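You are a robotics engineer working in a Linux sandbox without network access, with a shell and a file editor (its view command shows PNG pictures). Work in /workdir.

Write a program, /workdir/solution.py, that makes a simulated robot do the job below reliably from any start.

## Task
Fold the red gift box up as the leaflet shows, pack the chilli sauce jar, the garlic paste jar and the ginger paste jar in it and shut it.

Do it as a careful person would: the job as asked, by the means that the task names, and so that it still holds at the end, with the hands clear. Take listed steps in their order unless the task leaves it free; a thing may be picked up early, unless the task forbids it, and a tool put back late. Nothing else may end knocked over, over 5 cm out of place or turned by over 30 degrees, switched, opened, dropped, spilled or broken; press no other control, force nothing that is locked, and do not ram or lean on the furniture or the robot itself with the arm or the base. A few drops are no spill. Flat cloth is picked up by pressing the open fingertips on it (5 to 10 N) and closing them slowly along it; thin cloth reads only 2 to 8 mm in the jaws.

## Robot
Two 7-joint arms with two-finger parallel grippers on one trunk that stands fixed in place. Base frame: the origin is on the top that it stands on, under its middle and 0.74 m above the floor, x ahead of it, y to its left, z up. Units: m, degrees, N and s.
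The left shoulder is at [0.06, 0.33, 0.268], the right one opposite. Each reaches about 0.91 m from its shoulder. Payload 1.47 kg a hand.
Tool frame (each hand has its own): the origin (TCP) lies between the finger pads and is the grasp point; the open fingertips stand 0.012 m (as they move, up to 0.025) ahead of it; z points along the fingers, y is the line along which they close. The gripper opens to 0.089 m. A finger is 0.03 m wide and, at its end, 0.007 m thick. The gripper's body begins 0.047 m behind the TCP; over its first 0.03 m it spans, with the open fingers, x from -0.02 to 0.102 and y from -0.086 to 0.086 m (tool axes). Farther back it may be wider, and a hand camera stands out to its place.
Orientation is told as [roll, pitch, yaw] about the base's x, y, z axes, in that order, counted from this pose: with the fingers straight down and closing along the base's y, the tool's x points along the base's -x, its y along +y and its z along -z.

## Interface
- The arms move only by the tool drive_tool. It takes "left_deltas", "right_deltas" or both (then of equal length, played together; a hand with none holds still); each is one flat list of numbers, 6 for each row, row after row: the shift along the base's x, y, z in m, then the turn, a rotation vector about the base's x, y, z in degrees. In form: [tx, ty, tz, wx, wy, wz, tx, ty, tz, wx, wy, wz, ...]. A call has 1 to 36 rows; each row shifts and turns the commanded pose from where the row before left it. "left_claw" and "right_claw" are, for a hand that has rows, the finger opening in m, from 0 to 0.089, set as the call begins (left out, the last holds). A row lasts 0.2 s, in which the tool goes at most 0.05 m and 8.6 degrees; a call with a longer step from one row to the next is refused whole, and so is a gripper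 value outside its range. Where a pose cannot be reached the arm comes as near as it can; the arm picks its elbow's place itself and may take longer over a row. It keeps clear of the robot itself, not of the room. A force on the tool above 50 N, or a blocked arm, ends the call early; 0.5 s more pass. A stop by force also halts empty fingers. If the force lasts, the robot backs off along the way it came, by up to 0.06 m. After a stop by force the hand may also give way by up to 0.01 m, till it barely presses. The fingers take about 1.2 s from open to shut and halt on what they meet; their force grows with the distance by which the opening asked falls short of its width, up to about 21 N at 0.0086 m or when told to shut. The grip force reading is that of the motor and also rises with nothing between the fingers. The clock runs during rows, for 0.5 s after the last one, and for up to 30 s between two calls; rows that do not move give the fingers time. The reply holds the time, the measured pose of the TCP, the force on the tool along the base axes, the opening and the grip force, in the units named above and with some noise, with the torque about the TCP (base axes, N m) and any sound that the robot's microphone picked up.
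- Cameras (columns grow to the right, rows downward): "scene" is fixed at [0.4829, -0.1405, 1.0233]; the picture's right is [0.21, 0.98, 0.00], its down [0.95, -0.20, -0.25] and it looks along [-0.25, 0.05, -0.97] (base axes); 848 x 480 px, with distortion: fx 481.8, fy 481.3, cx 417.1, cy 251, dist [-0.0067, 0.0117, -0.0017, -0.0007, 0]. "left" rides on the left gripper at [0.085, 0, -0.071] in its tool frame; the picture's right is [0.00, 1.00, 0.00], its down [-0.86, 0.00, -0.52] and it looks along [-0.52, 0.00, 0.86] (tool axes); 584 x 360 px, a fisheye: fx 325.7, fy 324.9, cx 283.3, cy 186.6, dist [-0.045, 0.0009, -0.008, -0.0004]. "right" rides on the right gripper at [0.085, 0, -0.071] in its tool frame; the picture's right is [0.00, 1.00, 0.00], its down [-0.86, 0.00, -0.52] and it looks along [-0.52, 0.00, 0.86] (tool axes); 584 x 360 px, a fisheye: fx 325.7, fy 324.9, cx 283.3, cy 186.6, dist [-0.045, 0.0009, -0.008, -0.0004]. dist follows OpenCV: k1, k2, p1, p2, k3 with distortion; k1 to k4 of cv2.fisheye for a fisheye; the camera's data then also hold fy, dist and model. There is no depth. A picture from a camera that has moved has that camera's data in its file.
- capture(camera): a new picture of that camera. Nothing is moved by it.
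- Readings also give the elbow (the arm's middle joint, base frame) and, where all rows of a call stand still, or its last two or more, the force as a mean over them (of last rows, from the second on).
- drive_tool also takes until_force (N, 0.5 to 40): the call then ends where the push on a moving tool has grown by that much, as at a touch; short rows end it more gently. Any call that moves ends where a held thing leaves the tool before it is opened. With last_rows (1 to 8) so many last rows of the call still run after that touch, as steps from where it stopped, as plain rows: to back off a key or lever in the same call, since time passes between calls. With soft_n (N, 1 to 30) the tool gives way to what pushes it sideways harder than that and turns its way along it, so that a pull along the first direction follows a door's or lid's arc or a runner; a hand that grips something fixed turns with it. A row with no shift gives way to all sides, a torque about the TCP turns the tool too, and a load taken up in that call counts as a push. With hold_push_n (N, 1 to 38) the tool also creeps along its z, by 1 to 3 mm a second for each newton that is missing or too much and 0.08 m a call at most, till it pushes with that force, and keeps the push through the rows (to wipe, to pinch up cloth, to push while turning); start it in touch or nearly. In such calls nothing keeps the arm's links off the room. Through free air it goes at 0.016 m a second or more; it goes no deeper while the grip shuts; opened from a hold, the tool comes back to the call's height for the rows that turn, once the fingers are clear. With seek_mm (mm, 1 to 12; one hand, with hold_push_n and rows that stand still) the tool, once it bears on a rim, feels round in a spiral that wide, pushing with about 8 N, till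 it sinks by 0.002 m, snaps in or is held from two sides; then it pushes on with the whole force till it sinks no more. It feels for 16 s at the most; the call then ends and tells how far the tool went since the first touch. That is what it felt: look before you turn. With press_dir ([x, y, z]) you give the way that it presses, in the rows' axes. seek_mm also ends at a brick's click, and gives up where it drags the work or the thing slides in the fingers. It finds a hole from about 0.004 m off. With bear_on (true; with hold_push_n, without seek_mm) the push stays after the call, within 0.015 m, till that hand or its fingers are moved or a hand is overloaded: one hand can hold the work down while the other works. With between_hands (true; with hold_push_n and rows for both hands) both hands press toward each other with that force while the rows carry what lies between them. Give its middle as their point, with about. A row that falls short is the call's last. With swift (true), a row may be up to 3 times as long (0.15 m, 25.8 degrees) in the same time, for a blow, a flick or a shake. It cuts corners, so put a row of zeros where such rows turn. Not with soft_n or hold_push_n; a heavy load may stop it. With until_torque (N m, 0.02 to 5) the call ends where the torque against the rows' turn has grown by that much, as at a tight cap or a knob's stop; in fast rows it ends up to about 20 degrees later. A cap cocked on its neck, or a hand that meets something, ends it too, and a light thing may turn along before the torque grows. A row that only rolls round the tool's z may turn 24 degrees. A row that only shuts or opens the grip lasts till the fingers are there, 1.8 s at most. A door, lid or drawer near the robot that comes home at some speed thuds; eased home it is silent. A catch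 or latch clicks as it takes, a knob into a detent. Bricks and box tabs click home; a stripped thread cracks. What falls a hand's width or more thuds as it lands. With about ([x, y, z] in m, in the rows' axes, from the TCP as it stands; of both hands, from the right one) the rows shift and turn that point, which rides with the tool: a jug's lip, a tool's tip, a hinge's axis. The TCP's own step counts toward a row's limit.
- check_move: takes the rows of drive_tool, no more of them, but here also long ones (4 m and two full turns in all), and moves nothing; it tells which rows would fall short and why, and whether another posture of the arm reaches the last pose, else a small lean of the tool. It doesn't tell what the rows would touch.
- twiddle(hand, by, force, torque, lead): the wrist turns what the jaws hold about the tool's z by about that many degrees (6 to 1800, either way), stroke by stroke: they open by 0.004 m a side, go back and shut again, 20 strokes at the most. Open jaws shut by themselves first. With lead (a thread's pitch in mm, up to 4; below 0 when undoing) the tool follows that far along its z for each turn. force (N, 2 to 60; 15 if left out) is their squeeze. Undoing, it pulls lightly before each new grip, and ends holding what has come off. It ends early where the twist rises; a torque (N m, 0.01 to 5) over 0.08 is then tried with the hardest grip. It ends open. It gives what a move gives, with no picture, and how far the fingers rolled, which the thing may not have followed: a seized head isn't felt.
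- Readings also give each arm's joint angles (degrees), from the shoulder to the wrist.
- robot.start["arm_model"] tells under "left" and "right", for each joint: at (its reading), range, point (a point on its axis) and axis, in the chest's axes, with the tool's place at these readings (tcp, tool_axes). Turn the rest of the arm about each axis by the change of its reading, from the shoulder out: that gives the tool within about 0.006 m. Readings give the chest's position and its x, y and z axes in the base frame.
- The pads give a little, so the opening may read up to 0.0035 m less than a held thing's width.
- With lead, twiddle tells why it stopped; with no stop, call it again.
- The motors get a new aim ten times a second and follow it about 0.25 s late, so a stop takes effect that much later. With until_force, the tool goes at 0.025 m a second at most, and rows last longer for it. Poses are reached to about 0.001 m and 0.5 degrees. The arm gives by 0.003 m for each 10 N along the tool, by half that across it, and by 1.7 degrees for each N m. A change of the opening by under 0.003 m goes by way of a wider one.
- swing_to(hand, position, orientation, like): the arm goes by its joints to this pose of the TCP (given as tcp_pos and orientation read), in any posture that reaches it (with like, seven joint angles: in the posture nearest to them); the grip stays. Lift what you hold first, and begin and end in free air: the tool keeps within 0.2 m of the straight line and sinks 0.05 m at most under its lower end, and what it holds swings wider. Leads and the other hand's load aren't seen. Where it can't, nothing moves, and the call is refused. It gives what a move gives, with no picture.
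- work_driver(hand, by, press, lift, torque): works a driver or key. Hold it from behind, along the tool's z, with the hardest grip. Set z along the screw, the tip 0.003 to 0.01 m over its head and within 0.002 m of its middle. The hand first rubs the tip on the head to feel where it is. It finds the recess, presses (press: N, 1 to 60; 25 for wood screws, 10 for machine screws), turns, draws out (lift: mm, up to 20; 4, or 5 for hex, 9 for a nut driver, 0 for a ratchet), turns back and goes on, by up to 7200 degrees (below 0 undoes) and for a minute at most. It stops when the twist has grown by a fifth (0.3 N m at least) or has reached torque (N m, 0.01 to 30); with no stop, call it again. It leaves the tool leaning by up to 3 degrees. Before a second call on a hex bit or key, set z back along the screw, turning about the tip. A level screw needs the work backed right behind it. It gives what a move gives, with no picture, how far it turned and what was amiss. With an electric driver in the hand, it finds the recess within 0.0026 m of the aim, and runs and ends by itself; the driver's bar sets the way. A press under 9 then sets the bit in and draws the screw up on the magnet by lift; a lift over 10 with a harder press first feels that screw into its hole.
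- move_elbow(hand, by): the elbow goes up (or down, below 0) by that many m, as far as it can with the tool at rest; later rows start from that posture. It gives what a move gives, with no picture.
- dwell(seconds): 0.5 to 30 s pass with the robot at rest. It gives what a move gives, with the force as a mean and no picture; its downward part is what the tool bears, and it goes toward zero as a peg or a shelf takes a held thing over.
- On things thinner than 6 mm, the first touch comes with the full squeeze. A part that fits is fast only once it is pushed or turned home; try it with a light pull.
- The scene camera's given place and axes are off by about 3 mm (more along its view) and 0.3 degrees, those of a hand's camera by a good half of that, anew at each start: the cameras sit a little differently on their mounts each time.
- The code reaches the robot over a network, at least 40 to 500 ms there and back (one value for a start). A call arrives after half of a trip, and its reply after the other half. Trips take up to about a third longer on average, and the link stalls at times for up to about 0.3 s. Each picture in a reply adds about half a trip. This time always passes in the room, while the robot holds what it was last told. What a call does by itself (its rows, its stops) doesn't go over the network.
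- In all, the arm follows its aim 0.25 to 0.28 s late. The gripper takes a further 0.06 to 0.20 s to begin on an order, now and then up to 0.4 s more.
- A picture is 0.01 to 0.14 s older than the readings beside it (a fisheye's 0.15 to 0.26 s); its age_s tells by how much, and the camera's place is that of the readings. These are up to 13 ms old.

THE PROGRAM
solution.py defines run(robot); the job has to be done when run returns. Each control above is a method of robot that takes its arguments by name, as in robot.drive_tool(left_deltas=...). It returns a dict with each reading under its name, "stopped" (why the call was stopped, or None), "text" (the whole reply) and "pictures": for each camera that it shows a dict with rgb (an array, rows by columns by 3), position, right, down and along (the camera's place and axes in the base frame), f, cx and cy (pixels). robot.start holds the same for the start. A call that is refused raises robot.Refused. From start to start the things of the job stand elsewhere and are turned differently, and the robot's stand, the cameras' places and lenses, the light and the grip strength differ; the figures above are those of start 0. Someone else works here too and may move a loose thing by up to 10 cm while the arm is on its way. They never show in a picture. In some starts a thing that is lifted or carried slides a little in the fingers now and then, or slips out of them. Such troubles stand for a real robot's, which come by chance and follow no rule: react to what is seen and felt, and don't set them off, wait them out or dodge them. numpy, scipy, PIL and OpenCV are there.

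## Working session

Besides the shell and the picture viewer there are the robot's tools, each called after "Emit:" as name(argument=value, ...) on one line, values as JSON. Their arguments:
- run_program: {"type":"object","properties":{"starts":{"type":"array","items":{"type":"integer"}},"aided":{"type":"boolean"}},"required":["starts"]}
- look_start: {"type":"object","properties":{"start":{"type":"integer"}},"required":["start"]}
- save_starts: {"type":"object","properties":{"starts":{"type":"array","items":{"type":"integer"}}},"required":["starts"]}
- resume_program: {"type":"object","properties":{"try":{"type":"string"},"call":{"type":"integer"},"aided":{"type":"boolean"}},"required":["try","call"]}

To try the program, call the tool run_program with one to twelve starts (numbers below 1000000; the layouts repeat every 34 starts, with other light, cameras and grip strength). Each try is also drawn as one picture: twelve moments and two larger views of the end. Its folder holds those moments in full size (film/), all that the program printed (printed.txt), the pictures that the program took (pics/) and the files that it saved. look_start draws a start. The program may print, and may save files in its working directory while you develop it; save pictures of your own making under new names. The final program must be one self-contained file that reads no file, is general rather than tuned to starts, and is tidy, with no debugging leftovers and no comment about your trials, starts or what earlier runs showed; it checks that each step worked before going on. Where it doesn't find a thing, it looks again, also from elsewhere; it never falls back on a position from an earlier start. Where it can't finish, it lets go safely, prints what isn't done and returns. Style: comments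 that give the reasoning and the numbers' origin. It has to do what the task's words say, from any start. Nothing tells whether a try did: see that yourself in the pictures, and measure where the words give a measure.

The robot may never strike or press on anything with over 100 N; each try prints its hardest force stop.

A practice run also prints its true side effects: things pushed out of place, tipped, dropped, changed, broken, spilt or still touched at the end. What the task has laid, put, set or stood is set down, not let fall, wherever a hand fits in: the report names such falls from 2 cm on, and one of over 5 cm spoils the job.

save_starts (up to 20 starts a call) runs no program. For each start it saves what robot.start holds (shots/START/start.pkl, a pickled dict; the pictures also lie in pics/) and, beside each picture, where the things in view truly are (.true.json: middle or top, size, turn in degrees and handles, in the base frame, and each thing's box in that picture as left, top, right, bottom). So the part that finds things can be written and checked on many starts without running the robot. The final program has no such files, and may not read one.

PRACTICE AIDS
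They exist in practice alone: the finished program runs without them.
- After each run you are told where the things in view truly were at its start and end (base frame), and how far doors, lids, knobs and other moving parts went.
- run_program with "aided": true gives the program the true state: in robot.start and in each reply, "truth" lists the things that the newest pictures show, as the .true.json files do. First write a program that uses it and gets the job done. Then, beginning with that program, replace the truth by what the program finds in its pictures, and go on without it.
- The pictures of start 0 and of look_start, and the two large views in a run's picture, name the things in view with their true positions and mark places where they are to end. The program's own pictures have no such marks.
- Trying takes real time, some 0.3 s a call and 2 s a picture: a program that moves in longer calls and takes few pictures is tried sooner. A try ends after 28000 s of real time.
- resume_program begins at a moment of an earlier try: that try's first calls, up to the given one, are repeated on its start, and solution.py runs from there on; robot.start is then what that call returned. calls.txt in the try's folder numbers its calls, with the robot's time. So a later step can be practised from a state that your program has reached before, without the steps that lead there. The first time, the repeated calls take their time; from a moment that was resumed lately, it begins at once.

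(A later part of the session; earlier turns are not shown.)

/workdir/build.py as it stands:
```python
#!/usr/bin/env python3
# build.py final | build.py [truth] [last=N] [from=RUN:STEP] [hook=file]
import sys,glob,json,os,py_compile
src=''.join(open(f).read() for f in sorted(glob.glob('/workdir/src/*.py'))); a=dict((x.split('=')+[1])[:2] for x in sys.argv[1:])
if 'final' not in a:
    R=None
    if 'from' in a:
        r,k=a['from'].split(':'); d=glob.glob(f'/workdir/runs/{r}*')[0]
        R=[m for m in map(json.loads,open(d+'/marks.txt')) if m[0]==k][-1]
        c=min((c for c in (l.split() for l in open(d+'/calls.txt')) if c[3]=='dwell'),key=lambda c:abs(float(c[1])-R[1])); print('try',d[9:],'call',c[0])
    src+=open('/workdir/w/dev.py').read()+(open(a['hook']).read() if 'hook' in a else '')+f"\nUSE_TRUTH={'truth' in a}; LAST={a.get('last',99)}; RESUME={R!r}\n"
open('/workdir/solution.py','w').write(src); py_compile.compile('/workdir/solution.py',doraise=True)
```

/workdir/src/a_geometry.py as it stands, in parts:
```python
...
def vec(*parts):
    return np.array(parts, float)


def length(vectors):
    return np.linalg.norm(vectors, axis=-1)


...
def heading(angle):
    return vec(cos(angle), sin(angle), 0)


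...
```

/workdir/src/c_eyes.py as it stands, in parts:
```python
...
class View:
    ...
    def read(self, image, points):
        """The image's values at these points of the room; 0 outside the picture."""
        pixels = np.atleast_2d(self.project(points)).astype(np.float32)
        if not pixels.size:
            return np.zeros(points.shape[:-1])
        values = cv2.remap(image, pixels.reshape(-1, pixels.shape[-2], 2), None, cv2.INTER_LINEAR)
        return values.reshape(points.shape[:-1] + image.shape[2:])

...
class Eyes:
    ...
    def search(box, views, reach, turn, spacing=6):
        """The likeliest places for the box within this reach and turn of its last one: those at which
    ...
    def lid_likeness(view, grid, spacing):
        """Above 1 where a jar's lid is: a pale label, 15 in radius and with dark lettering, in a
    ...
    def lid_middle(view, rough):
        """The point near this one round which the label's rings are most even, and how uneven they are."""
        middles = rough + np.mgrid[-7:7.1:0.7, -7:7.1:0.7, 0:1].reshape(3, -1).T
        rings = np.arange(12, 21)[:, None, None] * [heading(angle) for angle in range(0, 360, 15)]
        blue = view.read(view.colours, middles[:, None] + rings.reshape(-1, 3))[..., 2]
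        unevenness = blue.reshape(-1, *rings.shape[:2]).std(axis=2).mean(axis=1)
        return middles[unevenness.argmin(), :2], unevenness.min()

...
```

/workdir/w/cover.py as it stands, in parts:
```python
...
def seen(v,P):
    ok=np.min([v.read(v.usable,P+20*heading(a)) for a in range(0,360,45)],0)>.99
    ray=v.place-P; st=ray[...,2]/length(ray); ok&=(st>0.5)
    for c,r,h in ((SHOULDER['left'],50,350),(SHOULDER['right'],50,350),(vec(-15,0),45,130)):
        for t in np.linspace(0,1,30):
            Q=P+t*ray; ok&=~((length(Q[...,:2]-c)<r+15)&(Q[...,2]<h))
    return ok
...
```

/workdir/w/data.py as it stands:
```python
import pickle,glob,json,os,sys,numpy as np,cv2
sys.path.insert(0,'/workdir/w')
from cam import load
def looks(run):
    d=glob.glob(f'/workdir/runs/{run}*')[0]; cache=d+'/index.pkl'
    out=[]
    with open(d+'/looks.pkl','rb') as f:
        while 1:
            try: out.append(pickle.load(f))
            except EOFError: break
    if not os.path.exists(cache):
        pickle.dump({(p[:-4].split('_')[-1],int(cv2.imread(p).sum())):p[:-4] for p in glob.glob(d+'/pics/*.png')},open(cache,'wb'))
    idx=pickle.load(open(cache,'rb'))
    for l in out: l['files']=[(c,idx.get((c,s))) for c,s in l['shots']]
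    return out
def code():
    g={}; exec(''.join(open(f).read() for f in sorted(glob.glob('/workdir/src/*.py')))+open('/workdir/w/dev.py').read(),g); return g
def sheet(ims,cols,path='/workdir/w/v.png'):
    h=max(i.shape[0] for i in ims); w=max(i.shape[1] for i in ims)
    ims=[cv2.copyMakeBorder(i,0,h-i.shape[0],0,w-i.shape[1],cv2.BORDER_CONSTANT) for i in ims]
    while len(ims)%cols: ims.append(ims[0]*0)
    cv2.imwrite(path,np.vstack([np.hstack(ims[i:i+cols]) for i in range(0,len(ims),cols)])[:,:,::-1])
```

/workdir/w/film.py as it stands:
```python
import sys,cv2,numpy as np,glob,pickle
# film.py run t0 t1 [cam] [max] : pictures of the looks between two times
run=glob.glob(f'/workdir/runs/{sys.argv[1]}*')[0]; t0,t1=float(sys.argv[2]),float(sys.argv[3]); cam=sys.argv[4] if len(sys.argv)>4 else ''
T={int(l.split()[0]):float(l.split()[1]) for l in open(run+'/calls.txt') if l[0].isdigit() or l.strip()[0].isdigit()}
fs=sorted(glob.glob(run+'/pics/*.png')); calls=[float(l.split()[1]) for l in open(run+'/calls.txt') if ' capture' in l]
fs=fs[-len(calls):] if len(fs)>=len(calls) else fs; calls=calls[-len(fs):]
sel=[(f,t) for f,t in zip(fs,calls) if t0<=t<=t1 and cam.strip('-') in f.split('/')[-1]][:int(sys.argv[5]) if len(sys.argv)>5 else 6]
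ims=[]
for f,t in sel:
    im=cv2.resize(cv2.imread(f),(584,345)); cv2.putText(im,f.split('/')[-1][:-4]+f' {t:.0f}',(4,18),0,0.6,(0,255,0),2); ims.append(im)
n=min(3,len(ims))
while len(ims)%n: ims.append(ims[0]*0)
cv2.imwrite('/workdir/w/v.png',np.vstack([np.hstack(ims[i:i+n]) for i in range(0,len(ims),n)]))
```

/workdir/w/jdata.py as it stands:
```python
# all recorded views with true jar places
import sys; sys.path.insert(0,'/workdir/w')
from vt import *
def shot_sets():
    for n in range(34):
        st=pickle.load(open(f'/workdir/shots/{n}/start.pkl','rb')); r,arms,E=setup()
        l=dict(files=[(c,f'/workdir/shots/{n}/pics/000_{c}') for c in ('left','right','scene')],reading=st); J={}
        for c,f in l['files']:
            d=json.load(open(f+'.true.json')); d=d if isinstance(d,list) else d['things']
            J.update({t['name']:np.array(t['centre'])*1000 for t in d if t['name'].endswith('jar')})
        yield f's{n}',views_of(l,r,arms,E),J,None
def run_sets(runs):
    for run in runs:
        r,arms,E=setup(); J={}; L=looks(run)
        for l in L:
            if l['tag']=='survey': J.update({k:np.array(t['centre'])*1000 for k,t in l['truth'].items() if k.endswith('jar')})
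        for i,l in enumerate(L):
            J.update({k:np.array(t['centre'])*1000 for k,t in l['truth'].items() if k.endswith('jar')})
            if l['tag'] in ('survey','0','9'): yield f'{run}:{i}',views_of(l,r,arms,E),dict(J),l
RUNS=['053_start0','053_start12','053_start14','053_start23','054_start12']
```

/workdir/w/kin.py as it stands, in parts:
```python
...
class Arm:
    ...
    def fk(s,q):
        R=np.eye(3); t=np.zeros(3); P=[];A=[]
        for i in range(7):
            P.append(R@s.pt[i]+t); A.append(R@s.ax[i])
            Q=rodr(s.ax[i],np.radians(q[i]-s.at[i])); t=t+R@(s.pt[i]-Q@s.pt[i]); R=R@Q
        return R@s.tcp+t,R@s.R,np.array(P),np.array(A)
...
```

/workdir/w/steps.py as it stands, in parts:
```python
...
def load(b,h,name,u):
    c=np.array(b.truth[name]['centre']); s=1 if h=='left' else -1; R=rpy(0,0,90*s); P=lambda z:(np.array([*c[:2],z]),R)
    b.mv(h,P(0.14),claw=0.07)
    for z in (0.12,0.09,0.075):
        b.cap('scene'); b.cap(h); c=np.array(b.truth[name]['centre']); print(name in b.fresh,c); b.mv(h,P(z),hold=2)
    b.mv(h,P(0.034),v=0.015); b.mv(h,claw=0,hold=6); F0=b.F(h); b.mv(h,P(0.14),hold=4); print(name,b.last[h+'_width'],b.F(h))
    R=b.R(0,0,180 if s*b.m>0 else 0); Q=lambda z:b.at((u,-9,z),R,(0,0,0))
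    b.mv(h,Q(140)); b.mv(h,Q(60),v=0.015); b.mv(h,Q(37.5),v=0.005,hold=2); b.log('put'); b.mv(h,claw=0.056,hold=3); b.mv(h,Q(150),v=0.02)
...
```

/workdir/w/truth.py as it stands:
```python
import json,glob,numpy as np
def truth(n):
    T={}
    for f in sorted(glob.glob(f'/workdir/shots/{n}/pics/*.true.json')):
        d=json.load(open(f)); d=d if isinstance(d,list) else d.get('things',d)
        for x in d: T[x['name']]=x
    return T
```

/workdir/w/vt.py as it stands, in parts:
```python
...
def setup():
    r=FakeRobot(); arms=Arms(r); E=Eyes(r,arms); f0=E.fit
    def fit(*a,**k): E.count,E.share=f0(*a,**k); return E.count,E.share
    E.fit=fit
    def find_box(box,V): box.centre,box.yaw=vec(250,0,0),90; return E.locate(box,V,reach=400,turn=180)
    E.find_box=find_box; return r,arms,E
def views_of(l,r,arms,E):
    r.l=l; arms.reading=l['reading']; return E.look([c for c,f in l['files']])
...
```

View /workdir/w/v.png

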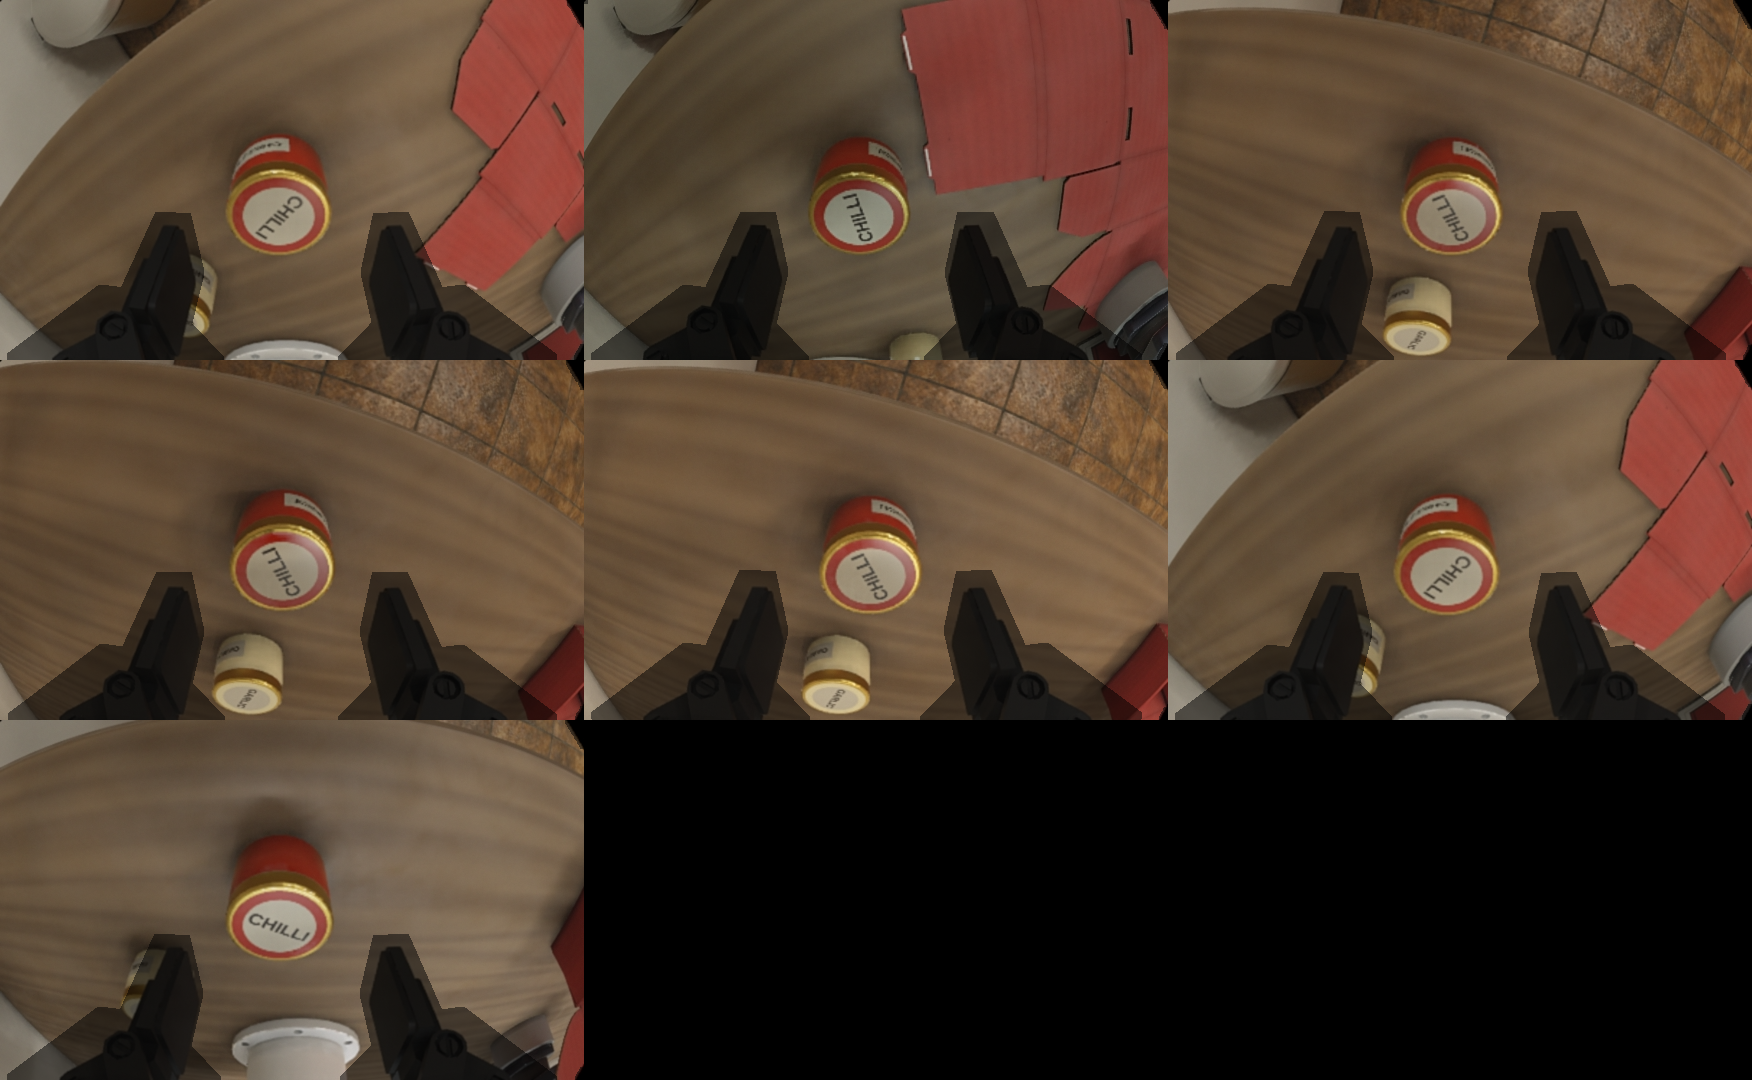

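```bash
cd /workdir && sed -i "s|d=glob.glob(f'/workdir/runs/{run}\*')\[0\]|d=sorted(glob.glob(f'/workdir/runs/{run}*'))[0]|" w/data.py && sed -i "s|run=glob.glob(f'/workdir/runs/{sys.argv\[1\]}\*')\[0\]|run=sorted(glob.glob(f'/workdir/runs/{sys.argv[1]}*'))[0]|" w/film.py && sed -i "s|d=glob.glob(f'/workdir/runs/{r}\*')\[0\]|d=sorted(glob.glob(f'/workdir/runs/{r}*'))[0]|" build.py && cat > tr.sh <<'E'
#!/bin/bash
# tr.sh run t0 t1 [grep]
d=$(ls -d /workdir/runs/$1* | head -1)
awk -v a=$2 -v b=$3 '$2>=a && $2<=b' $d/trace.txt | grep -E "${4:-.}" | cut -d'|' -f1${J:+,2} | cut -d' ' -f2-
E
cat > w/jt4.py <<'E'
import sys; sys.path.insert(0,'/workdir/w')
from jdata import *
import itertools
r,arms,E=setup(); sp=2.; x,y=np.mgrid[-150:480:sp,-620:760:sp]; grid=np.stack([x,y,0*x+40],-1); R=[]
rings=np.arange(10,23)[:,None,None]*[heading(a) for a in range(0,360,15)]; seen=set()
for name,V,J,l in itertools.chain(shot_sets(),run_sets(RUNS+['056_start%d'%n for n in (2,3,7,14,19,27)])):
    for v in V:
        key=(name.split(':')[0],v.camera,tuple((v.place/20).round()),tuple(np.round(sum(J.values())/10)))
        if key in seen: continue
        seen.add(key)
        L=E.lid_likeness(v,grid,sp); pk=(L>0.9)&(L==cv2.dilate(L,np.ones((21,21))))
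        for p,s in zip(grid[pk],L[pk]):
            m,ev=E.lid_middle(v,p); m=vec(*m,40); ray=v.place-m; b=v.read(v.colours,m+rings)[...,2]
            R.append(dict(name=name,cam=v.camera,d=min(length(m[:2]-q[:2]) for q in J.values()),s=s,st=ray[2]/length(ray),ev=ev,b=b))
pickle.dump(R,open('/workdir/w/jrows.pkl','wb'))
E
python3 w/jt4.py; python3 - <<'E'
import pickle,numpy as np
R=pickle.load(open('/workdir/w/jrows.pkl','rb')); R=[r for r in R if r['st']>.42]
T=[r for r in R if r['d']<28]; N=[r for r in R if r['d']>=28]; print(len(T),len(N))
np.set_printoptions(precision=2,suppress=True,linewidth=200)
F=dict(ev=lambda r:r['ev'],rel=lambda r:r['ev']/(r['b'][0].mean()-r['b'][-1].mean()),med=lambda r:np.median(r['b'][2:11].std(1)),mean=lambda r:r['b'][3:11].mean(0).std(),relm=lambda r:r['b'][3:11].mean(0).std()/(np.median(r['b'][0])-np.median(r['b'][-1])),evs=lambda r:r['ev']/min(r['s'],2.5),s=lambda r:-r['s'])
for k,f in F.items(): print(k.ljust(5),np.sort([f(r) for r in T])[[len(T)//2,-20,-12,-8,-5,-3,-2,-1]],np.sort([f(r) for r in N])[:12])
for r in sorted(N,key=lambda r:r['ev'])[:6]: print(r['name'],r['cam'],*[f"{k}={r[k]:.2f}" for k in ('d','s','st','ev')])
E
```

```text
340 20
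ev    [0.06 0.12 0.15 0.17 0.21 0.24 0.26 0.33] [0.13 0.22 0.22 0.23 0.23 0.24 0.24 0.25 0.26 0.27 0.27 0.29]
rel   [0.08 0.15 0.19 0.24 0.26 0.28 0.3  0.33] [-29.36 -28.06   0.23   0.24   0.27   0.31   0.37   0.41   0.42   0.43   0.44   0.48]
med   [0.05 0.11 0.12 0.17 0.21 0.25 0.28 0.36] [0.11 0.18 0.19 0.21 0.23 0.24 0.24 0.25 0.26 0.28 0.28 0.32]
mean  [0.03 0.09 0.12 0.13 0.16 0.21 0.22 0.26] [0.12 0.18 0.18 0.18 0.19 0.2  0.2  0.21 0.21 0.22 0.25 0.29]
relm  [0.05 0.11 0.15 0.17 0.23 0.28 0.3  0.37] [-10.66  -7.6   -6.89   0.21   0.22   0.24   0.3    0.32   0.34   0.35   0.38   0.41]
evs   [0.03 0.05 0.07 0.08 0.09 0.11 0.14 0.15] [0.08 0.11 0.15 0.16 0.18 0.18 0.2  0.22 0.22 0.23 0.23 0.24]
s     [-2.2  -1.69 -1.62 -1.44 -1.34 -1.24 -1.1  -0.95] [-2.25 -2.11 -1.78 -1.64 -1.53 -1.52 -1.51 -1.48 -1.43 -1.37 -1.34 -1.3 ]
056_start2:0 right d=51.66 s=1.53 st=0.55 ev=0.13
056_start14:8 left d=50.31 s=1.37 st=0.61 ev=0.22
s1 scene d=61.61 s=0.94 st=0.62 ev=0.22
056_start2:1 left d=52.49 s=2.11 st=0.65 ev=0.23
056_start19:29 right d=82.63 s=1.07 st=0.66 ev=0.23
054_start12:6 right d=71.33 s=1.07 st=0.47 ev=0.24
```

```bash
cd /workdir && J=1 ./tr.sh 056_start2 74 96 | cut -c1-230; echo; ./tr.sh 056_start2 178 212 | cut -c1-150; python3 w/film.py 056_start2 0 100 scene 6
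```

```text
75 leave_jar<move_jar L*384,149,254 F-0,1,0 w55.8 R 384,-315,256 F0,1,-0 w88.8 ey323,-347  |[12.4, -10.2, 10.8, 121.9, 10.2, 80.8, 30.0][12.9, -17.1, -10.9, 127.8, 0.0, 83.5, 13.0]
78 stand_back<watch L*384,149,254 F0,-0,0 w55.8 R*384,-150,255 F-0,0,-0 w88.8 ey321,-328  |[12.3, -10.3, 10.7, 122.0, 10.2, 80.8, 30.0][21.5, -9.9, 2.2, 121.7, 8.6, 80.8, 31.4]
82 move_jar<<genexpr> L*385,317,255 F1,-1,1 w55.8 R 384,-150,255 F1,-0,0 w88.8 ey334,-328  |[2.8, -16.6, -2.3, 127.7, 2.3, 83.7, 10.3][21.5, -9.9, 2.2, 121.7, 8.6, 80.8, 31.4]
84 move_jar<<genexpr> L 385,316,255 F1,0,-0 w55.8 R*385,-316,256 F0,0,1 w88.8 ey334,-346  |[2.9, -16.5, -2.1, 127.6, 2.3, 83.7, 10.5][11.5, -17.0, -9.8, 127.7, 0.4, 83.5, 12.5]
90 move_jar<<genexpr> L*100,168,145 F-1,0,-0 w69.9 R 385,-315,255 F-0,1,0 w88.8 ey422,-346 stopped in row 17 (left hand): the arm was blocked (forearm  |[37.4, -47.6, 30.5, 163.3, 23.0, 82.1, -4.0][11.6, -16.8, -9.7, 127.7, 0.3, 8
92 get_clear<<module> L*101,167,147 F0,0,0 w69.9 R 385,-315,255 F-0,-0,0 w88.8 ey421,-346  |[37.3, -47.4, 30.3, 162.9, 22.8, 82.3, -4.0][11.6, -16.9, -9.7, 127.7, 0.3, 83.5, 12.6]
95 get_clear<<module> L*119,144,229 F-0,1,0 w69.4 R 385,-315,255 F-1,-0,0 w88.8 ey406,-346  |[34.0, -44.4, 26.0, 148.1, 17.0, 93.8, -3.4][11.6, -16.9, -9.7, 127.7, 0.3, 83.5, 12.6]
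96 get_clear<<module> L*118,144,229 F0,-0,-0 w69.9 R 385,-315,255 F1,0,0 w88.8 ey406,-346  |[34.0, -44.4, 26.0, 148.1, 17.0, 93.8, -3.4][11.6, -16.9, -9.7, 127.7, 0.3, 83.5, 12.6]

179 get_clear<<module> L*87,154,218 F-0,0,0 w70.1 R 386,-315,255 F0,-1,0 w88.8 ey399,-339  
180 get_clear<<module> L*87,153,218 F0,0,0 w70.1 R 386,-315,255 F-0,0,-0 w88.8 ey399,-339  
183 stand_back<watch L*386,149,256 F0,0,0 w70.1 R*384,-151,255 F0,0,0 w88.8 ey298,-327  
188 move_jar<<genexpr> L*384,314,255 F-0,0,-1 w69.5 R 384,-150,255 F-0,1,1 w88.8 ey294,-327  
190 move_jar<<genexpr> L 384,314,256 F0,-1,1 w69.5 R*385,-316,254 F1,1,0 w88.8 ey294,-340  
195 move_jar<<genexpr> L*64,182,83 F0,-0,-0 w69.5 R 384,-315,255 F0,-0,0 w88.8 ey420,-337  
199 take_jar<move_jar L*63,183,36 F-0,0,0 w69.5 R 384,-315,255 F0,-0,-0 w88.8 ey394,-337  
202 pinch<take_jar L*63,183,36 F-0,0,0 w46.0 R 384,-315,255 F0,-0,-0 w88.8 ey396,-337  
203 move_jar<<genexpr> L*62,185,90 F1,-0,-2 w46.0 R 384,-315,255 F1,0,1 w88.8 ey450,-337 stopped in row 5 (left hand): the arm was blocked (forearm o 
205 abandon_jar<move_jar L*62,185,92 F-1,0,-0 w46.0 R 384,-315,255 F-0,0,-0 w88.8 ey450,-337 stopped in row 1 (left hand): the arm was blocked (forear
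207 get_clear<<module> L*62,185,94 F0,-0,-0 w46.6 R 384,-315,255 F0,0,-0 w88.8 ey453,-337  
209 get_clear<<module> L*63,172,98 F0,-0,1 w46.6 R 384,-315,255 F0,1,-0 w88.8 ey436,-337 stopped in row 3 (left hand): the arm was blocked (forearm o 
212 stand_back<watch L*387,151,255 F0,0,0 w46.6 R*384,-149,255 F0,0,-0 w88.8 ey321,-324  
```

```bash
cd /workdir && cat w/kin.py; python3 w/film.py 056_start2 30 105 scene 6; grep -h blocked runs/05*/trace.txt | cut -c1-20,150-330 | head -20
```

```text
import numpy as np, pickle
from scipy.spatial.transform import Rotation as Rot
def rodr(a,t):
    K=np.array([[0,-a[2],a[1]],[a[2],0,-a[0]],[-a[1],a[0],0]]); return np.eye(3)+np.sin(t)*K+(1-np.cos(t))*K@K
class Arm:
    def __init__(s,m,chest=(0,0,0.2679)):
        s.at=np.array(m['at']); s.rng=np.array(m['range']); s.pt=np.array(m['point'])+chest
        s.ax=np.array(m['axis']); s.ax/=np.linalg.norm(s.ax,axis=1)[:,None]
        s.tcp=np.array(m['tcp'])+chest; s.R=np.array(m['tool_axes']).T
    def fk(s,q):
        R=np.eye(3); t=np.zeros(3); P=[];A=[]
        for i in range(7):
            P.append(R@s.pt[i]+t); A.append(R@s.ax[i])
            Q=rodr(s.ax[i],np.radians(q[i]-s.at[i])); t=t+R@(s.pt[i]-Q@s.pt[i]); R=R@Q
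        return R@s.tcp+t,R@s.R,np.array(P),np.array(A)
    def ik(s,p,R,q0,bias=None,n=80):
        q=np.array(q0,float)
        for it in range(n):
            pp,RR,P,A=s.fk(q)
            e=np.r_[p-pp,0.3*Rot.from_matrix(R@RR.T).as_rotvec()]
            J=np.vstack([np.cross(A,pp-P).T,0.3*A.T])
            Ji=J.T@np.linalg.inv(J@J.T+1e-5*np.eye(6)); d=Ji@e
            if bias is not None and it<n-10: d+=(np.eye(7)-Ji@J)@np.radians(bias(q))*0.3
            d*=min(1,0.3/(np.abs(d).max()+1e-12))
            q=np.clip(q+np.degrees(d),s.rng[:,0]+2,s.rng[:,1]-2)
            if bias is None and np.linalg.norm(e)<1e-5: break
        return q,np.linalg.norm(e)
def arms():
    d=pickle.load(open('/workdir/shots/0/start.pkl','rb')); return {h:Arm(d['arm_model'][h]) for h in ('left','right')}
if __name__=='__main__':
    import sys; sys.path.insert(0,'/workdir/w'); from lib import *
    np.set_printoptions(precision=3,suppress=True)
    A=arms()
    for h in A:
        print(h,A[h].fk(np.zeros(7)))
        for s in (1,4,7):
            d=pickle.load(open(f'/workdir/shots/{s}/start.pkl','rb')); p,R,P,_=A[h].fk(d[h+'_joint angles']); print(p-d[h+'_tcp_pos'],P[3]-d[h+'_elbow'])
        for yaw in (0,90,180,270):
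            q,e=A[h].ik(np.array([0.28,0,0.03]),rpy(0,0,yaw),[50,0,0,110,0,70,0],bias=lambda q:np.array([0,0,-q[2],0,0,0,0]))
            print(yaw,q.round(),e,A[h].fk(q)[2][3])
41 90 move_jar<<geneearm  |[37.4, -47.6, 30.5, 163.3, 23.0, 82.1, -4.0][11.6, -16.8, -9.7, 127.7, 0.3, 83.5, 12.6]
53 111 move_jar<<genearm  |[35.4, -52.0, 36.4, 164.5, 27.3, 84.4, -8.0][10.4, -16.9, -8.7, 127.8, 0.6, 83.5, 12.4]
65 132 move_jar<<genearm  |[38.7, -53.3, 36.5, 165.6, 28.1, 85.0, -8.1][9.4, -16.8, -7.6, 127.8, 0.9, 83.4, 12.2]
77 153 move_jar<<genarm  |[34.5, -55.6, 40.1, 165.3, 30.6, 86.4, -10.9][8.3, -16.4, -6.9, 127.4, 1.2, 83.8, 11.6]
89 174 move_jar<<genarm  |[32.4, -59.7, 43.7, 165.7, 33.5, 89.5, -14.2][7.5, -16.3, -6.2, 127.3, 1.4, 83.8, 11.4]
105 203 move_jar<<germ o |[52.4, -44.6, 31.6, 172.2, 27.0, 72.0, -2.2][6.8, -16.6, -5.5, 127.6, 1.5, 83.7, 11.2]
106 205 abandon_jar<orearm o |[52.2, -44.7, 31.2, 171.9, 26.8, 72.7, -2.3][6.8, -16.6, -5.6, 127.6, 1.5, 83.7, 11.2]
108 209 get_clear<<mrm o |[50.8, -40.9, 32.1, 168.6, 25.7, 72.4, -1.6][6.7, -16.6, -5.6, 127.6, 1.5, 83.7, 11.2]
```

View /workdir/w/v.png

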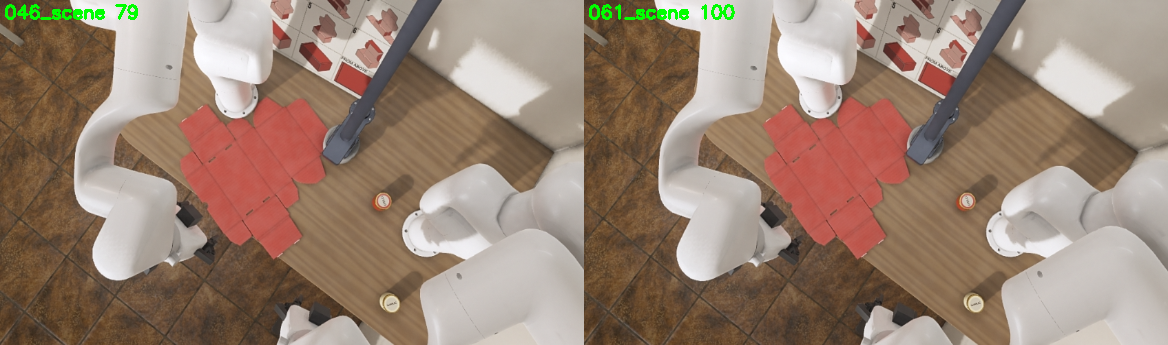

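```bash
cd /workdir && cat > w/fa.py <<'E'
import sys,re,glob; sys.path.insert(0,'/workdir/w')
from kin import *
np.set_printoptions(precision=0,suppress=True,linewidth=200)
A=arms()['left']
def info(q):
    p,R,P,X=A.fk(q); return p*1000,P*1000,X
if __name__=='__main__':
    print(A.rng); p,P,X=info(np.zeros(7)); print(P,X)
    for f in sorted(glob.glob('/workdir/runs/05*/trace.txt')):
        rows=[]
        for l in open(f):
            m=re.search(r'\|\[(.*?)\]',l)
            if not m: continue
            q=np.array(eval(m.group(1))); p,P,X=info(q); rows.append((P[3][1]+90*abs(X[3][1]),l,P,X,q))
            if 'blocked' in l: print(f.split('/')[3],l.split()[1],'elbow',P[3],'ax4',X[3]*100,'wrist',P[5],'bulge',P[3]+90*X[3]*np.sign(X[3][1]),l[l.index('(',20):][:70])
        if rows:
            b,l,P,X,q=max(rows,key=lambda r:r[0]); print('   max',f.split('/')[3],l.split()[1:3],round(b),'elbow',P[3],'ax4',X[3]*100)
E
python3 w/fa.py; grep -h "blocked" runs/0[0-5]*/printed.txt | cut -c1-110 | sort | uniq -c | sort -rn | head -5
```

```text
[[-175.  175.]
 [-116.  118.]
 [-175.  175.]
 [  -3.  181.]
 [-175.  175.]
 [ -95.  178.]
 [-175.  175.]]
[[  60.  330.  268.]
 [  60.  330.  268.]
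 [  60.  330.  561.]
 [ 112.  330.  561.]
 [  35.  330.  903.]
 [  35.  330.  903.]
 [ -41.  330. 1000.]] [[ 0.  0. -1.]
 [-0.  1.  0.]
 [-0.  0. -1.]
 [-0.  1. -0.]
 [-0.  0. -1.]
 [-0.  1. -0.]
 [-0. -0. -1.]]
   max 052_start12 ['127', 'raise_back_wall<<module>'] 463 elbow [-87. 374. 523.] ax4 [18. 98. -6.]
   max 052_start23 ['74', 'move_jar<set_a_jar_aside'] 450 elbow [-60. 382. 535.] ax4 [64. 76. 14.]
   max 053_start0 ['214', 'raise_back_wall<<module>'] 461 elbow [-87. 373. 523.] ax4 [19. 98. -6.]
   max 053_start12 ['132', 'take_hold<raise_back_wall'] 462 elbow [-87. 374. 523.] ax4 [18. 98. -6.]
   max 053_start14 ['12', 'look_around<survey'] 437 elbow [ 28. 348. 563.] ax4 [  4. 100.  -5.]
   max 053_start23 ['154', 'raise_back_wall<<module>'] 444 elbow [-91. 356. 523.] ax4 [16. 99. -1.]
   max 054_start12 ['470', 'set_back_wall_upright<fold_side'] 494 elbow [-148.  443.  449.] ax4 [69. 56. 45.]
   max 055_start12 ['804', 'lead_flap_in<shut_lid'] 480 elbow [-104.  427.  496.] ax4 [76. 58. 30.]
   max 056_start14 ['172', 'raise_back_wall<<module>'] 540 elbow [-59. 460. 508.] ax4 [ 36.  88. -30.]
   max 056_start19 ['320', 'unpin<raise_back_wall'] 641 elbow [ 26. 617. 340.] ax4 [ 47.  27. -84.]
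056_start2 90 elbow [-104.  422.  499.] ax4 [80. 48. 37.] wrist [102. 154. 403.] bulge [-32. 465. 533.] (left hand): the arm was blocked (forearm  |[37.4, -47.6, 30.5, 163.3,
056_start2 111 elbow [-125.  423.  482.] ax4 [76. 44. 47.] wrist [ 84. 154. 397.] bulge [-56. 463. 524.] (left hand): the arm was blocked (forearm  |[35.4, -52.0, 36.4, 164.5,
056_start2 132 elbow [-123.  437.  477.] ax4 [78. 41. 48.] wrist [ 73. 158. 393.] bulge [-53. 473. 520.] (left hand): the arm was blocked (forearm  |[38.7, -53.3, 36.5, 165.6,
056_start2 153 elbow [-140.  426.  467.] ax4 [73. 42. 53.] wrist [ 71. 155. 393.] bulge [-74. 464. 514.] (left hand): the arm was blocked (forearm  |[34.5, -55.6, 40.1, 165.3,
056_start2 174 elbow [-157.  425.  449.] ax4 [68. 42. 60.] wrist [ 61. 156. 390.] bulge [-96. 463. 502.] (left hand): the arm was blocked (forearm  |[32.4, -59.7, 43.7, 165.7,
056_start2 203 elbow [-68. 451. 508.] ax4 [90. 22. 37.] wrist [ 67. 170. 348.] bulge [ 13. 471. 541.] (left hand): the arm was blocked (forearm o |[52.4, -44.6, 31.6, 172.2
056_start2 205 elbow [-68. 451. 508.] ax4 [90. 23. 36.] wrist [ 69. 169. 350.] bulge [ 13. 472. 541.] (left hand): the arm was blocked (forearm o |[52.2, -44.7, 31.2, 171.9
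056_start2 209 elbow [-62. 435. 519.] ax4 [91. 22. 35.] wrist [ 70. 153. 356.] bulge [ 20. 455. 550.] (left hand): the arm was blocked (forearm o |[50.8, -40.9, 32.1, 168.6
   max 056_start2 ['132', 'move_jar<<genexpr>'] 473 elbow [-123.  437.  477.] ax4 [78. 41. 48.]
   max 056_start27 ['57', 'move_jar<<genexpr>'] 474 elbow [-61. 395. 532.] ax4 [49. 87.  1.]
   max 056_start3 ['97', 'move_jar<<genexpr>'] 445 elbow [-18. 371. 552.] ax4 [56. 83.  3.]
   max 056_start7 ['150', 'raise_back_wall<<module>'] 488 elbow [-80. 402. 521.] ax4 [ 24.  96. -14.]
      4 crease the back wall: stopped in row 11 (left hand): the arm was blocked (forearm on something outside); the c
      3 clear the table: stopped in row 18 (left hand): the arm was blocked (forearm on something outside); the comman
      2 STOP stopped in row 1 (left hand): the arm was blocked; the commanded pose is now the measured one
      1 while getting clear: stopped in row 3 (left hand): the arm was blocked (forearm on something outside); the com
      1 stopped in row 1 (left hand): the arm was blocked (forearm on something outside); the commanded pose is now th
```

```bash
cd /workdir && ls runs/056_start2; sed -n 60,64p runs/056_start2/calls.txt | cut -c1-300; cat w/plan_test.py; python3 -c "
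import pickle; d=pickle.load(open('shots/2/start.pkl','rb')); print(d['arm_model']['left']); print([k for k in d])"; grep -h "check_move" -A0 runs/0[34]*/printed.txt | head -3; grep -rh "every row\|fall short" runs/*/printed.txt | sort -u | head -4 | cut -c1-500
```

```text
calls.txt
film
film.png
index.pkl
looks.pkl
marks.txt
pics
printed.txt
solution.py
trace.txt
60 121.1 s capture
61 124.4 s drive_tool
62 126.4 s drive_tool
63 126.7 s check_move
64 127.2 s check_move
import sys,pickle,time,glob; sys.path.insert(0,'/workdir/w')
from truth import truth
exec(''.join(open(f).read() for f in sorted(glob.glob('/workdir/src/*.py'))))
class R:
    start=pickle.load(open('/workdir/shots/0/start.pkl','rb')); Refused=KeyError
for n in ([int(a) for a in sys.argv[1:]] or range(34)):
    T=truth(n); b=T['red gift box']; job=Job(R); job.box=Box(np.array(b['centre'][:2])*1000,b['yaw'])
    job.arms.can_follow=lambda h,p:True
    job.note_jars([np.array(x['centre'][:2])*1000 for k,x in T.items() if k.endswith('jar')])
    out=[]; t=time.time()
    for it in range(6):
        aw=job.awkward_jars()
        if not aw: break
        for more,jar in [(m,j) for m in (0,100) for j in aw]:
            job.left_limit+=more; p=job.plan(jar,ALL_TILTS,job.ways_to_a_spare_place); job.left_limit-=more
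            if p and more: out.append('MORE')
            if p:
                g=p[1][-1]; e=p[2][-1]; out.append(f"{p[0][0]}({g.x:.0f},{g.y:.0f} az{g.azimuth:.0f} t{g.tilt:.0f})>({e.x:.0f},{e.y:.0f})")
                job.jars=[j if j is not jar else vec(e.x,e.y) for j in job.jars]; break
        else:
            out.append('FAIL '+str([(j.round().tolist(),[len(job.grips(h,j,[o for o in job.jars if o is not j],ALL_TILTS)) for h in SIGN]) for j in aw])); break
    job.latched={1,-1}; job.box=Box(*PACKING_PLACE)
    for it in range(5):
        if not job.jars: break
        for jar in sorted(job.jars,key=lambda j:-j[0]):
            p=job.plan(jar,PACKING_TILTS,job.ways_into_the_box)
            if p:
                g=p[1][-1]; e=p[2][-1]; out.append(f"P{p[0][0]}t{g.tilt:.0f}")
                job.jars=[j for j in job.jars if j is not jar]; job.packed.append((job.box.axes.T@(vec(e.x,e.y,0)-job.box.centre))[:2]); break
        else: out.append('PACKFAIL '+str(np.round(job.jars).tolist())); break
    print(n,*out,f'{time.time()-t:.1f}s',flush=True)
{'at': [48.35, 7.67, 2.98, 89.95, -0.42, 82.39, -128.65], 'range': [[-175.0, 175.0], [-116.0, 118.0], [-175.0, 175.0], [-3.0, 181.0], [-175.0, 175.0], [-95.0, 178.0], [-175.0, 175.0]], 'point': [[0.06, 0.33, 0.0], [0.06, 0.33, 0.0], [0.086, 0.3008, 0.2904], [0.1185, 0.2601, 0.2834], [0.3373, -0.0127, 0.3149], [0.3373, -0.0127, 0.3149], [0.3848, -0.072, 0.2179]], 'axis': [[0.0, 0.0, -1.0], [0.7472, 0.6646, 0.0], [-0.0887, 0.0997, -0.9911], [0.7804, 0.6253, -0.0069], [-0.619, 0.7741, 0.1324], [0.781, 0.6245, 0.0003], [-0.0002, -0.0002, 1.0]], 'slides': [False, False, False, False, False, False, False], 'tcp': [0.3849, -0.072, 0.0681], 'tool_axes': [[-1.0, 0.0, -0.0002], [0.0, 1.0, 0.0002], [0.0002, 0.0002, -1.0]]}
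['stopped', 'text', 'time_s', 'left_tcp_pos', 'left_orientation', 'left_wrist_force', 'left_ft_torque', 'left_width', 'left_grip_force', 'left_joint angles', 'left_elbow', 'right_tcp_pos', 'right_orientation', 'right_wrist_force', 'right_ft_torque', 'right_width', 'right_grip_force', 'right_joint angles', 'right_elbow', 'chest position', 'chest axes', 'pictures', 'arm_model']
TXT (-0.005, 0.228, -75, 0) {'stopped': None, 'left hand would fall short': "row 1, 2 (row 1: the arm would meet the robot's body; short by 0.132 m and 9.0 degrees; another posture of the arm reaches the last pose)", 'pictures': {}} left hand would fall short: row 1, 2 (row 1: the arm would meet the robot's body; short by 0.132 m and 9.0 degrees; another posture of the arm reaches the last pose)
TXT (0.097, 0.223, -30, 0) {'stopped': None, 'left hand would fall short': 'row 1, 2 (row 1: joint 2, 4 at its end (1 is at the shoulder); short by 0.032 m and 2.0 degrees; no clear posture reaches the last pose from here)', 'pictures': {}} left hand would fall short: row 1, 2 (row 1: joint 2, 4 at its end (1 is at the shoulder); short by 0.032 m and 2.0 degrees; no clear posture reaches the last pose from here)
TXT (0.097, 0.223, -30, 10) {'stopped': None, 'left hand would fall short': "row 1, 2 (row 1: the arm would meet the robot's body; short by 0.007 m and 1.0 degrees; no clear posture reaches the last pose from here)", 'pictures': {}} left hand would fall short: row 1, 2 (row 1: the arm would meet the robot's body; short by 0.007 m and 1.0 degrees; no clear posture reaches the last pose from here)
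TXT (0.097, 0.223, -30, 20) {'stopped': None, 'left hand would fall short': "row 2 (row 2: the arm would meet the robot's body; short by 0.067 m and 0.0 degrees; no clear posture reaches the last pose from here; it does with the tool turned by [24.0, -14.0, -10.0] degrees about the base axes)", 'pictures': {}} left hand would fall short: row 2 (row 2: the arm would meet the robot's body; short by 0.067 m and 0.0 degrees; no clear posture reaches the last pose from here; it does with the tool tur
```

```bash
cd /workdir && cat > w/ikfit.py <<'E'
import sys,re,glob; sys.path.insert(0,'/workdir/w')
from kin import *
np.set_printoptions(precision=0,suppress=True,linewidth=200)
A=arms()['left']; C=[]
for f in sorted(glob.glob('/workdir/runs/056*/trace.txt')):
    q0=None
    for l in open(f):
        q=np.array(eval(re.search(r'\|\[(.*?)\]',l).group(1)))
        if q0 is not None and 'L*' in l and 'swing' not in l: C.append((f.split('/')[3],l.split()[1],l.split()[2],q0,q))
        q0=q
def sim(q0,q1,W=np.ones(7)):
    p0,R0,_,_=A.fk(q0); p1,R1,_,_=A.fk(q1); rv=Rot.from_matrix(R1@R0.T).as_rotvec(); q=q0.copy(); n=int(3+max(np.linalg.norm(p1-p0)/.02,np.linalg.norm(rv)/.08))
    for t in list(np.linspace(0,1,n+1)[1:])+[1,1]:
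        p,R,P,X=A.fk(q); e=np.r_[p0+t*(p1-p0)-p,Rot.from_matrix(Rot.from_rotvec(rv*t).as_matrix()@R0@R.T).as_rotvec()]
        J=np.vstack([np.cross(X,p-P).T,X.T]); q=q+np.degrees(W*np.linalg.lstsq(J*W,e,rcond=None)[0])
    return q
out=[]
for c in C:
    q0,q1=c[3:]
    if np.abs(q1-q0).max()<12: continue
    q=sim(q0,q1); out.append((np.linalg.norm(A.fk(q)[2][3]-A.fk(q1)[2][3])*1000,c,q))
e=np.array([o[0] for o in out]); print(len(e),np.percentile(e,[50,75,90,95,100]))
out.sort(key=lambda o:-o[0]); seen=set()
for d,c,q in out:
    if c[2] in seen and 'jar' not in c[2]: continue
    seen.add(c[2]); print(c[0][4:],c[1],c[2][:28],round(d),c[3],c[4],'dj3',round(c[4][2]-q[2]))
    if len(seen)>11: break
E
python3 w/ikfit.py; J=1 ./tr.sh 056_start19 80 130 | grep 'L\*' | sed 's/ R.*|/ /; s/\]\[.*//' 
```

```text
337 [  1.   2.   4.  15. 292.]
start19 106 take_jar<move_jar 292 [ 85. -57.  28. 179.  31.  77.   9.] [146. -60. -70. 181. -50.  68.  63.] dj3 -104
start19 872 move_jar<pack_a_jar 124 [103. -80. -58. 122. -48. 116.  68.] [ 24. -97. -70. 172. -64. 106.  48.] dj3 3
start2 199 take_jar<move_jar 86 [ 36. -53.  50. 171.  41.  78. -14.] [ 51. -30.  38. 176.  32.  54.  -3.] dj3 -23
start19 101 move_jar<<genexpr> 38 [ 12. -17. -10. 128.   0.  84.  12.] [ 85. -57.  28. 179.  31.  77.   9.] dj3 -8
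start19 114 move_jar<<genexpr> 37 [146. -60. -70. 181. -50.  68.  63.] [ 72. -66. -83. 158. -60.  84.  46.] dj3 1
start14 731 raise_side_flap<fold_side 26 [ 52. -11. -27. 122.   4.  80.  36.] [ 61. -24. -66. 164.   7.  38. -20.] dj3 -7
start2 111 move_jar<<genexpr> 25 [ -3. -17.   3. 128.   3.  83.   9.] [ 35. -52.  36. 164.  27.  84.  -8.] dj3 5
start2 153 move_jar<<genexpr> 25 [ -8. -17.   8. 128.   5.  84.   8.] [ 34. -56.  40. 165.  31.  86. -11.] dj3 4
start2 174 move_jar<<genexpr> 23 [-14. -17.  13. 128.   6.  84.   6.] [ 32. -60.  44. 166.  34.  90. -14.] dj3 3
start14 364 sweep_ear<fold_ears 22 [ 35. -10. -11. 122.   7.  81.  33.] [ 31. -19. -33. 165.  34.  55. -50.] dj3 10
start19 843 move_jar<pack_a_jar 20 [ 67. -97. -86. 164. -80. 104.  53.] [151. -84. -79. 138. -74. 102.  21.] dj3 -1
start2 90 move_jar<<genexpr> 20 [  3. -16.  -2. 128.   2.  84.  10.] [ 37. -48.  30. 163.  23.  82.  -4.] dj3 4
start19 887 move_jar<pack_a_jar 16 [ 20. -95. -85. 175. -78. 102.  46.] [171. -74. -87. 120. -71.  94.  22.] dj3 -2
start14 94 move_jar<<genexpr> 13 [  4. -17.  -3. 128.   2.  83.  11.] [-72. -55. -52. 172. -40.  78.  23.] dj3 2
start14 66 move_jar<<genexpr> 11 [ 64.  23.  32. 125.  -9.  50.  26.] [  0. -33. -16. 168. -22.  58. -28.] dj3 -4
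start19 830 move_jar<pack_a_jar 8 [ 99. -74. -60. 123. -45. 111.  65.] [ 70. -97. -74. 162. -69. 107.  55.] dj3 0
start7 150 raise_back_wall<<module> 7 [ 17. -10.   6. 122.  10.  81.  31.] [ 23. -42. -12. 149.  -8.  72. -43.] dj3 -2
start2 54 move_jar<<genexpr> 6 [ 13. -17. -11. 128.   0.  84.  13.] [ 45. -31.  14. 169.   9.  51.  -9.] dj3 2
start14 468 unpin<fold_ears 5 [ 55.  -5.  -3. 163.  38.  25.  41.] [ 47. -26.  -7. 159.  17.  50.  54.] dj3 -2
start7 846 move_jar<pack_a_jar 5 [  4. -17.  -3. 128.   2.  84.  10.] [ -5. -20. -19. 163. -11.  37.   0.] dj3 -3
start7 786 move_jar<pack_a_jar 4 [  4. -17.  -3. 128.   2.  84.  11.] [ -6. -20. -19. 164. -11.  36.   1.] dj3 -2
start3 80 move_jar<<genexpr> 4 [ 10. -16.  -8. 127.   1.  83.  12.] [ 30. -26.   4. 169.   3.  37.   2.] dj3 -2
start27 120 move_jar<<genexpr> 4 [ 10. -17.  -8. 128.   1.  84.  12.] [ 28. -38.   1. 176.   1.  42.  -2.] dj3 -2
start14 318 unpin<overfold_front_wall 4 [ 42.   1.  -1. 154.  24.  35.  21.] [ 41. -13.  -7. 146.  13.  57.  28.] dj3 -3
start2 47 move_jar<<genexpr> 4 [ 19. -10.   4. 122.   9.  81.  31.] [ 13. -17. -11. 128.   0.  84.  13.] dj3 -3
start14 45 move_jar<<genexpr> 4 [ 19. -10.   4. 122.   9.  81.  31.] [ 13. -17. -11. 128.   0.  83.  13.] dj3 -2
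start7 728 move_jar<pack_a_jar 4 [  4. -17.  -3. 128.   2.  84.  12.] [ -6. -20. -19. 163. -11.  36.   0.] dj3 -2
start7 48 move_jar<<genexpr> 4 [ 19. -10.   4. 122.   9.  81.  31.] [ 13. -17. -11. 128.   0.  84.  13.] dj3 -2
start27 78 move_jar<<genexpr> 4 [ 10. -16.  -8. 127.   1.  84.  12.] [ 28. -38.   1. 176.   1.  42.  -1.] dj3 -1
start14 109 leave_jar<move_jar 4 [ 12.  -5. -56. 157.   9.  43.  24.] [ -0. -28. -44. 152.  -7.  66.  41.] dj3 1
start14 168 stand_back<watch 4 [ 36.  -2. -11. 144.   8.  48.  26.] [ 39. -10. -14. 122.   6.  80.  34.] dj3 -4
start2 64 move_jar<<genexpr> 4 [ 44. -19.  16. 172.   8.  36.  -8.] [  2. -23.  -7. 172.  -5.  40.   0.] dj3 -2
start19 911 take_hold<hold_side_wall 4 [123. -66. -66. 118. -42. 101.  80.] [132. -76. -86. 132. -42.  88.  81.] dj3 0
start14 103 move_jar<<genexpr> 4 [-69. -43. -63. 175. -47.  63.  23.] [ 10.  -9. -55. 157.   4.  45.  28.] dj3 2
start14 558 fold_side<<module> 3 [ 54.   4. -13. 132.  14.  68.  21.] [ 50. -18. -19. 140.  -5.  63.  22.] dj3 -2
84 stand_back<watch L*384,149,255 F-0,-0,-0 w88.9 [21.4, -9.8, 2.4, 121.7, 8.7, 80.7, 31.2
91 move_jar<<genexpr> L*383,314,255 F0,0,0 w88.9 [11.5, -17.3, -9.6, 128.0, 0.5, 83.5, 12.3
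101 move_jar<<genexpr> L*-7,229,84 F-0,-0,-0 w70.1 [84.6, -56.6, 27.7, 179.1, 30.9, 77.2, 8.7
106 take_jar<move_jar L*-6,229,35 F0,-0,1 w70.1 [145.8, -60.2, -70.4, 181.0, -50.4, 67.8, 62.6
109 pinch<take_jar L*-6,229,35 F-0,0,0 w45.5 [145.7, -60.2, -70.4, 181.0, -50.4, 67.8, 62.6
114 move_jar<<genexpr> L*268,344,47 F0,-0,-1 w45.5 [72.2, -66.2, -83.1, 158.2, -59.8, 83.9, 46.0
115 set_jar_down<move_jar L*268,345,40 F0,1,-1 w45.5 [72.9, -65.9, -85.0, 157.9, -60.7, 83.0, 45.7
117 set_jar_down<move_jar L*268,344,35 F0,1,1 w45.5 [73.6, -65.5, -86.3, 157.9, -61.5, 82.2, 46.0
119 leave_jar<move_jar L*268,344,35 F0,0,0 w56.1 [73.6, -65.5, -86.3, 157.9, -61.6, 82.2, 46.0
121 leave_jar<move_jar L*268,345,135 F-0,0,-1 w56.1 [68.7, -68.1, -64.7, 153.4, -44.2, 95.3, 44.1
125 leave_jar<move_jar L*385,152,256 F-0,-0,0 w56.1 [110.0, -41.5, -68.5, 120.2, -25.1, 87.3, 63.8
127 stand_back<watch L*385,152,256 F-0,0,0 w56.1 [110.1, -41.4, -68.6, 120.1, -25.1, 87.2, 63.8
```

```bash
cd /workdir && cat > w/wall.py <<'E'
import sys; sys.path.insert(0,'/workdir/w')
from vt import *
r,arms,E=setup(); ims=[]
x,y=np.mgrid[-350:450:2.,400:760:2.]
for run in sys.argv[1].split(','):
    l=looks(run)[1]; v=views_of(l,r,arms,E)[0]; im=v.read(v.picture['rgb'],np.stack([x,y,0*x],-1))
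    for Y in range(500,760,50): cv2.line(im,((Y-400)//2,250),((Y-400)//2,262),(0,255,0),1)
    for X in range(-300,0,100): cv2.line(im,(0,(X+350)//2),(12,(X+350)//2),(0,255,0),1)
    cv2.putText(im,run[4:],(2,390),0,.5,(0,255,0),1); ims.append(im)
sheet(ims,9)
E
python3 w/wall.py 056_start2,053_start12,053_start0,056_start27,056_start3,056_start7,053_start23,056_start14,056_start19
```

```text
(no output)
```

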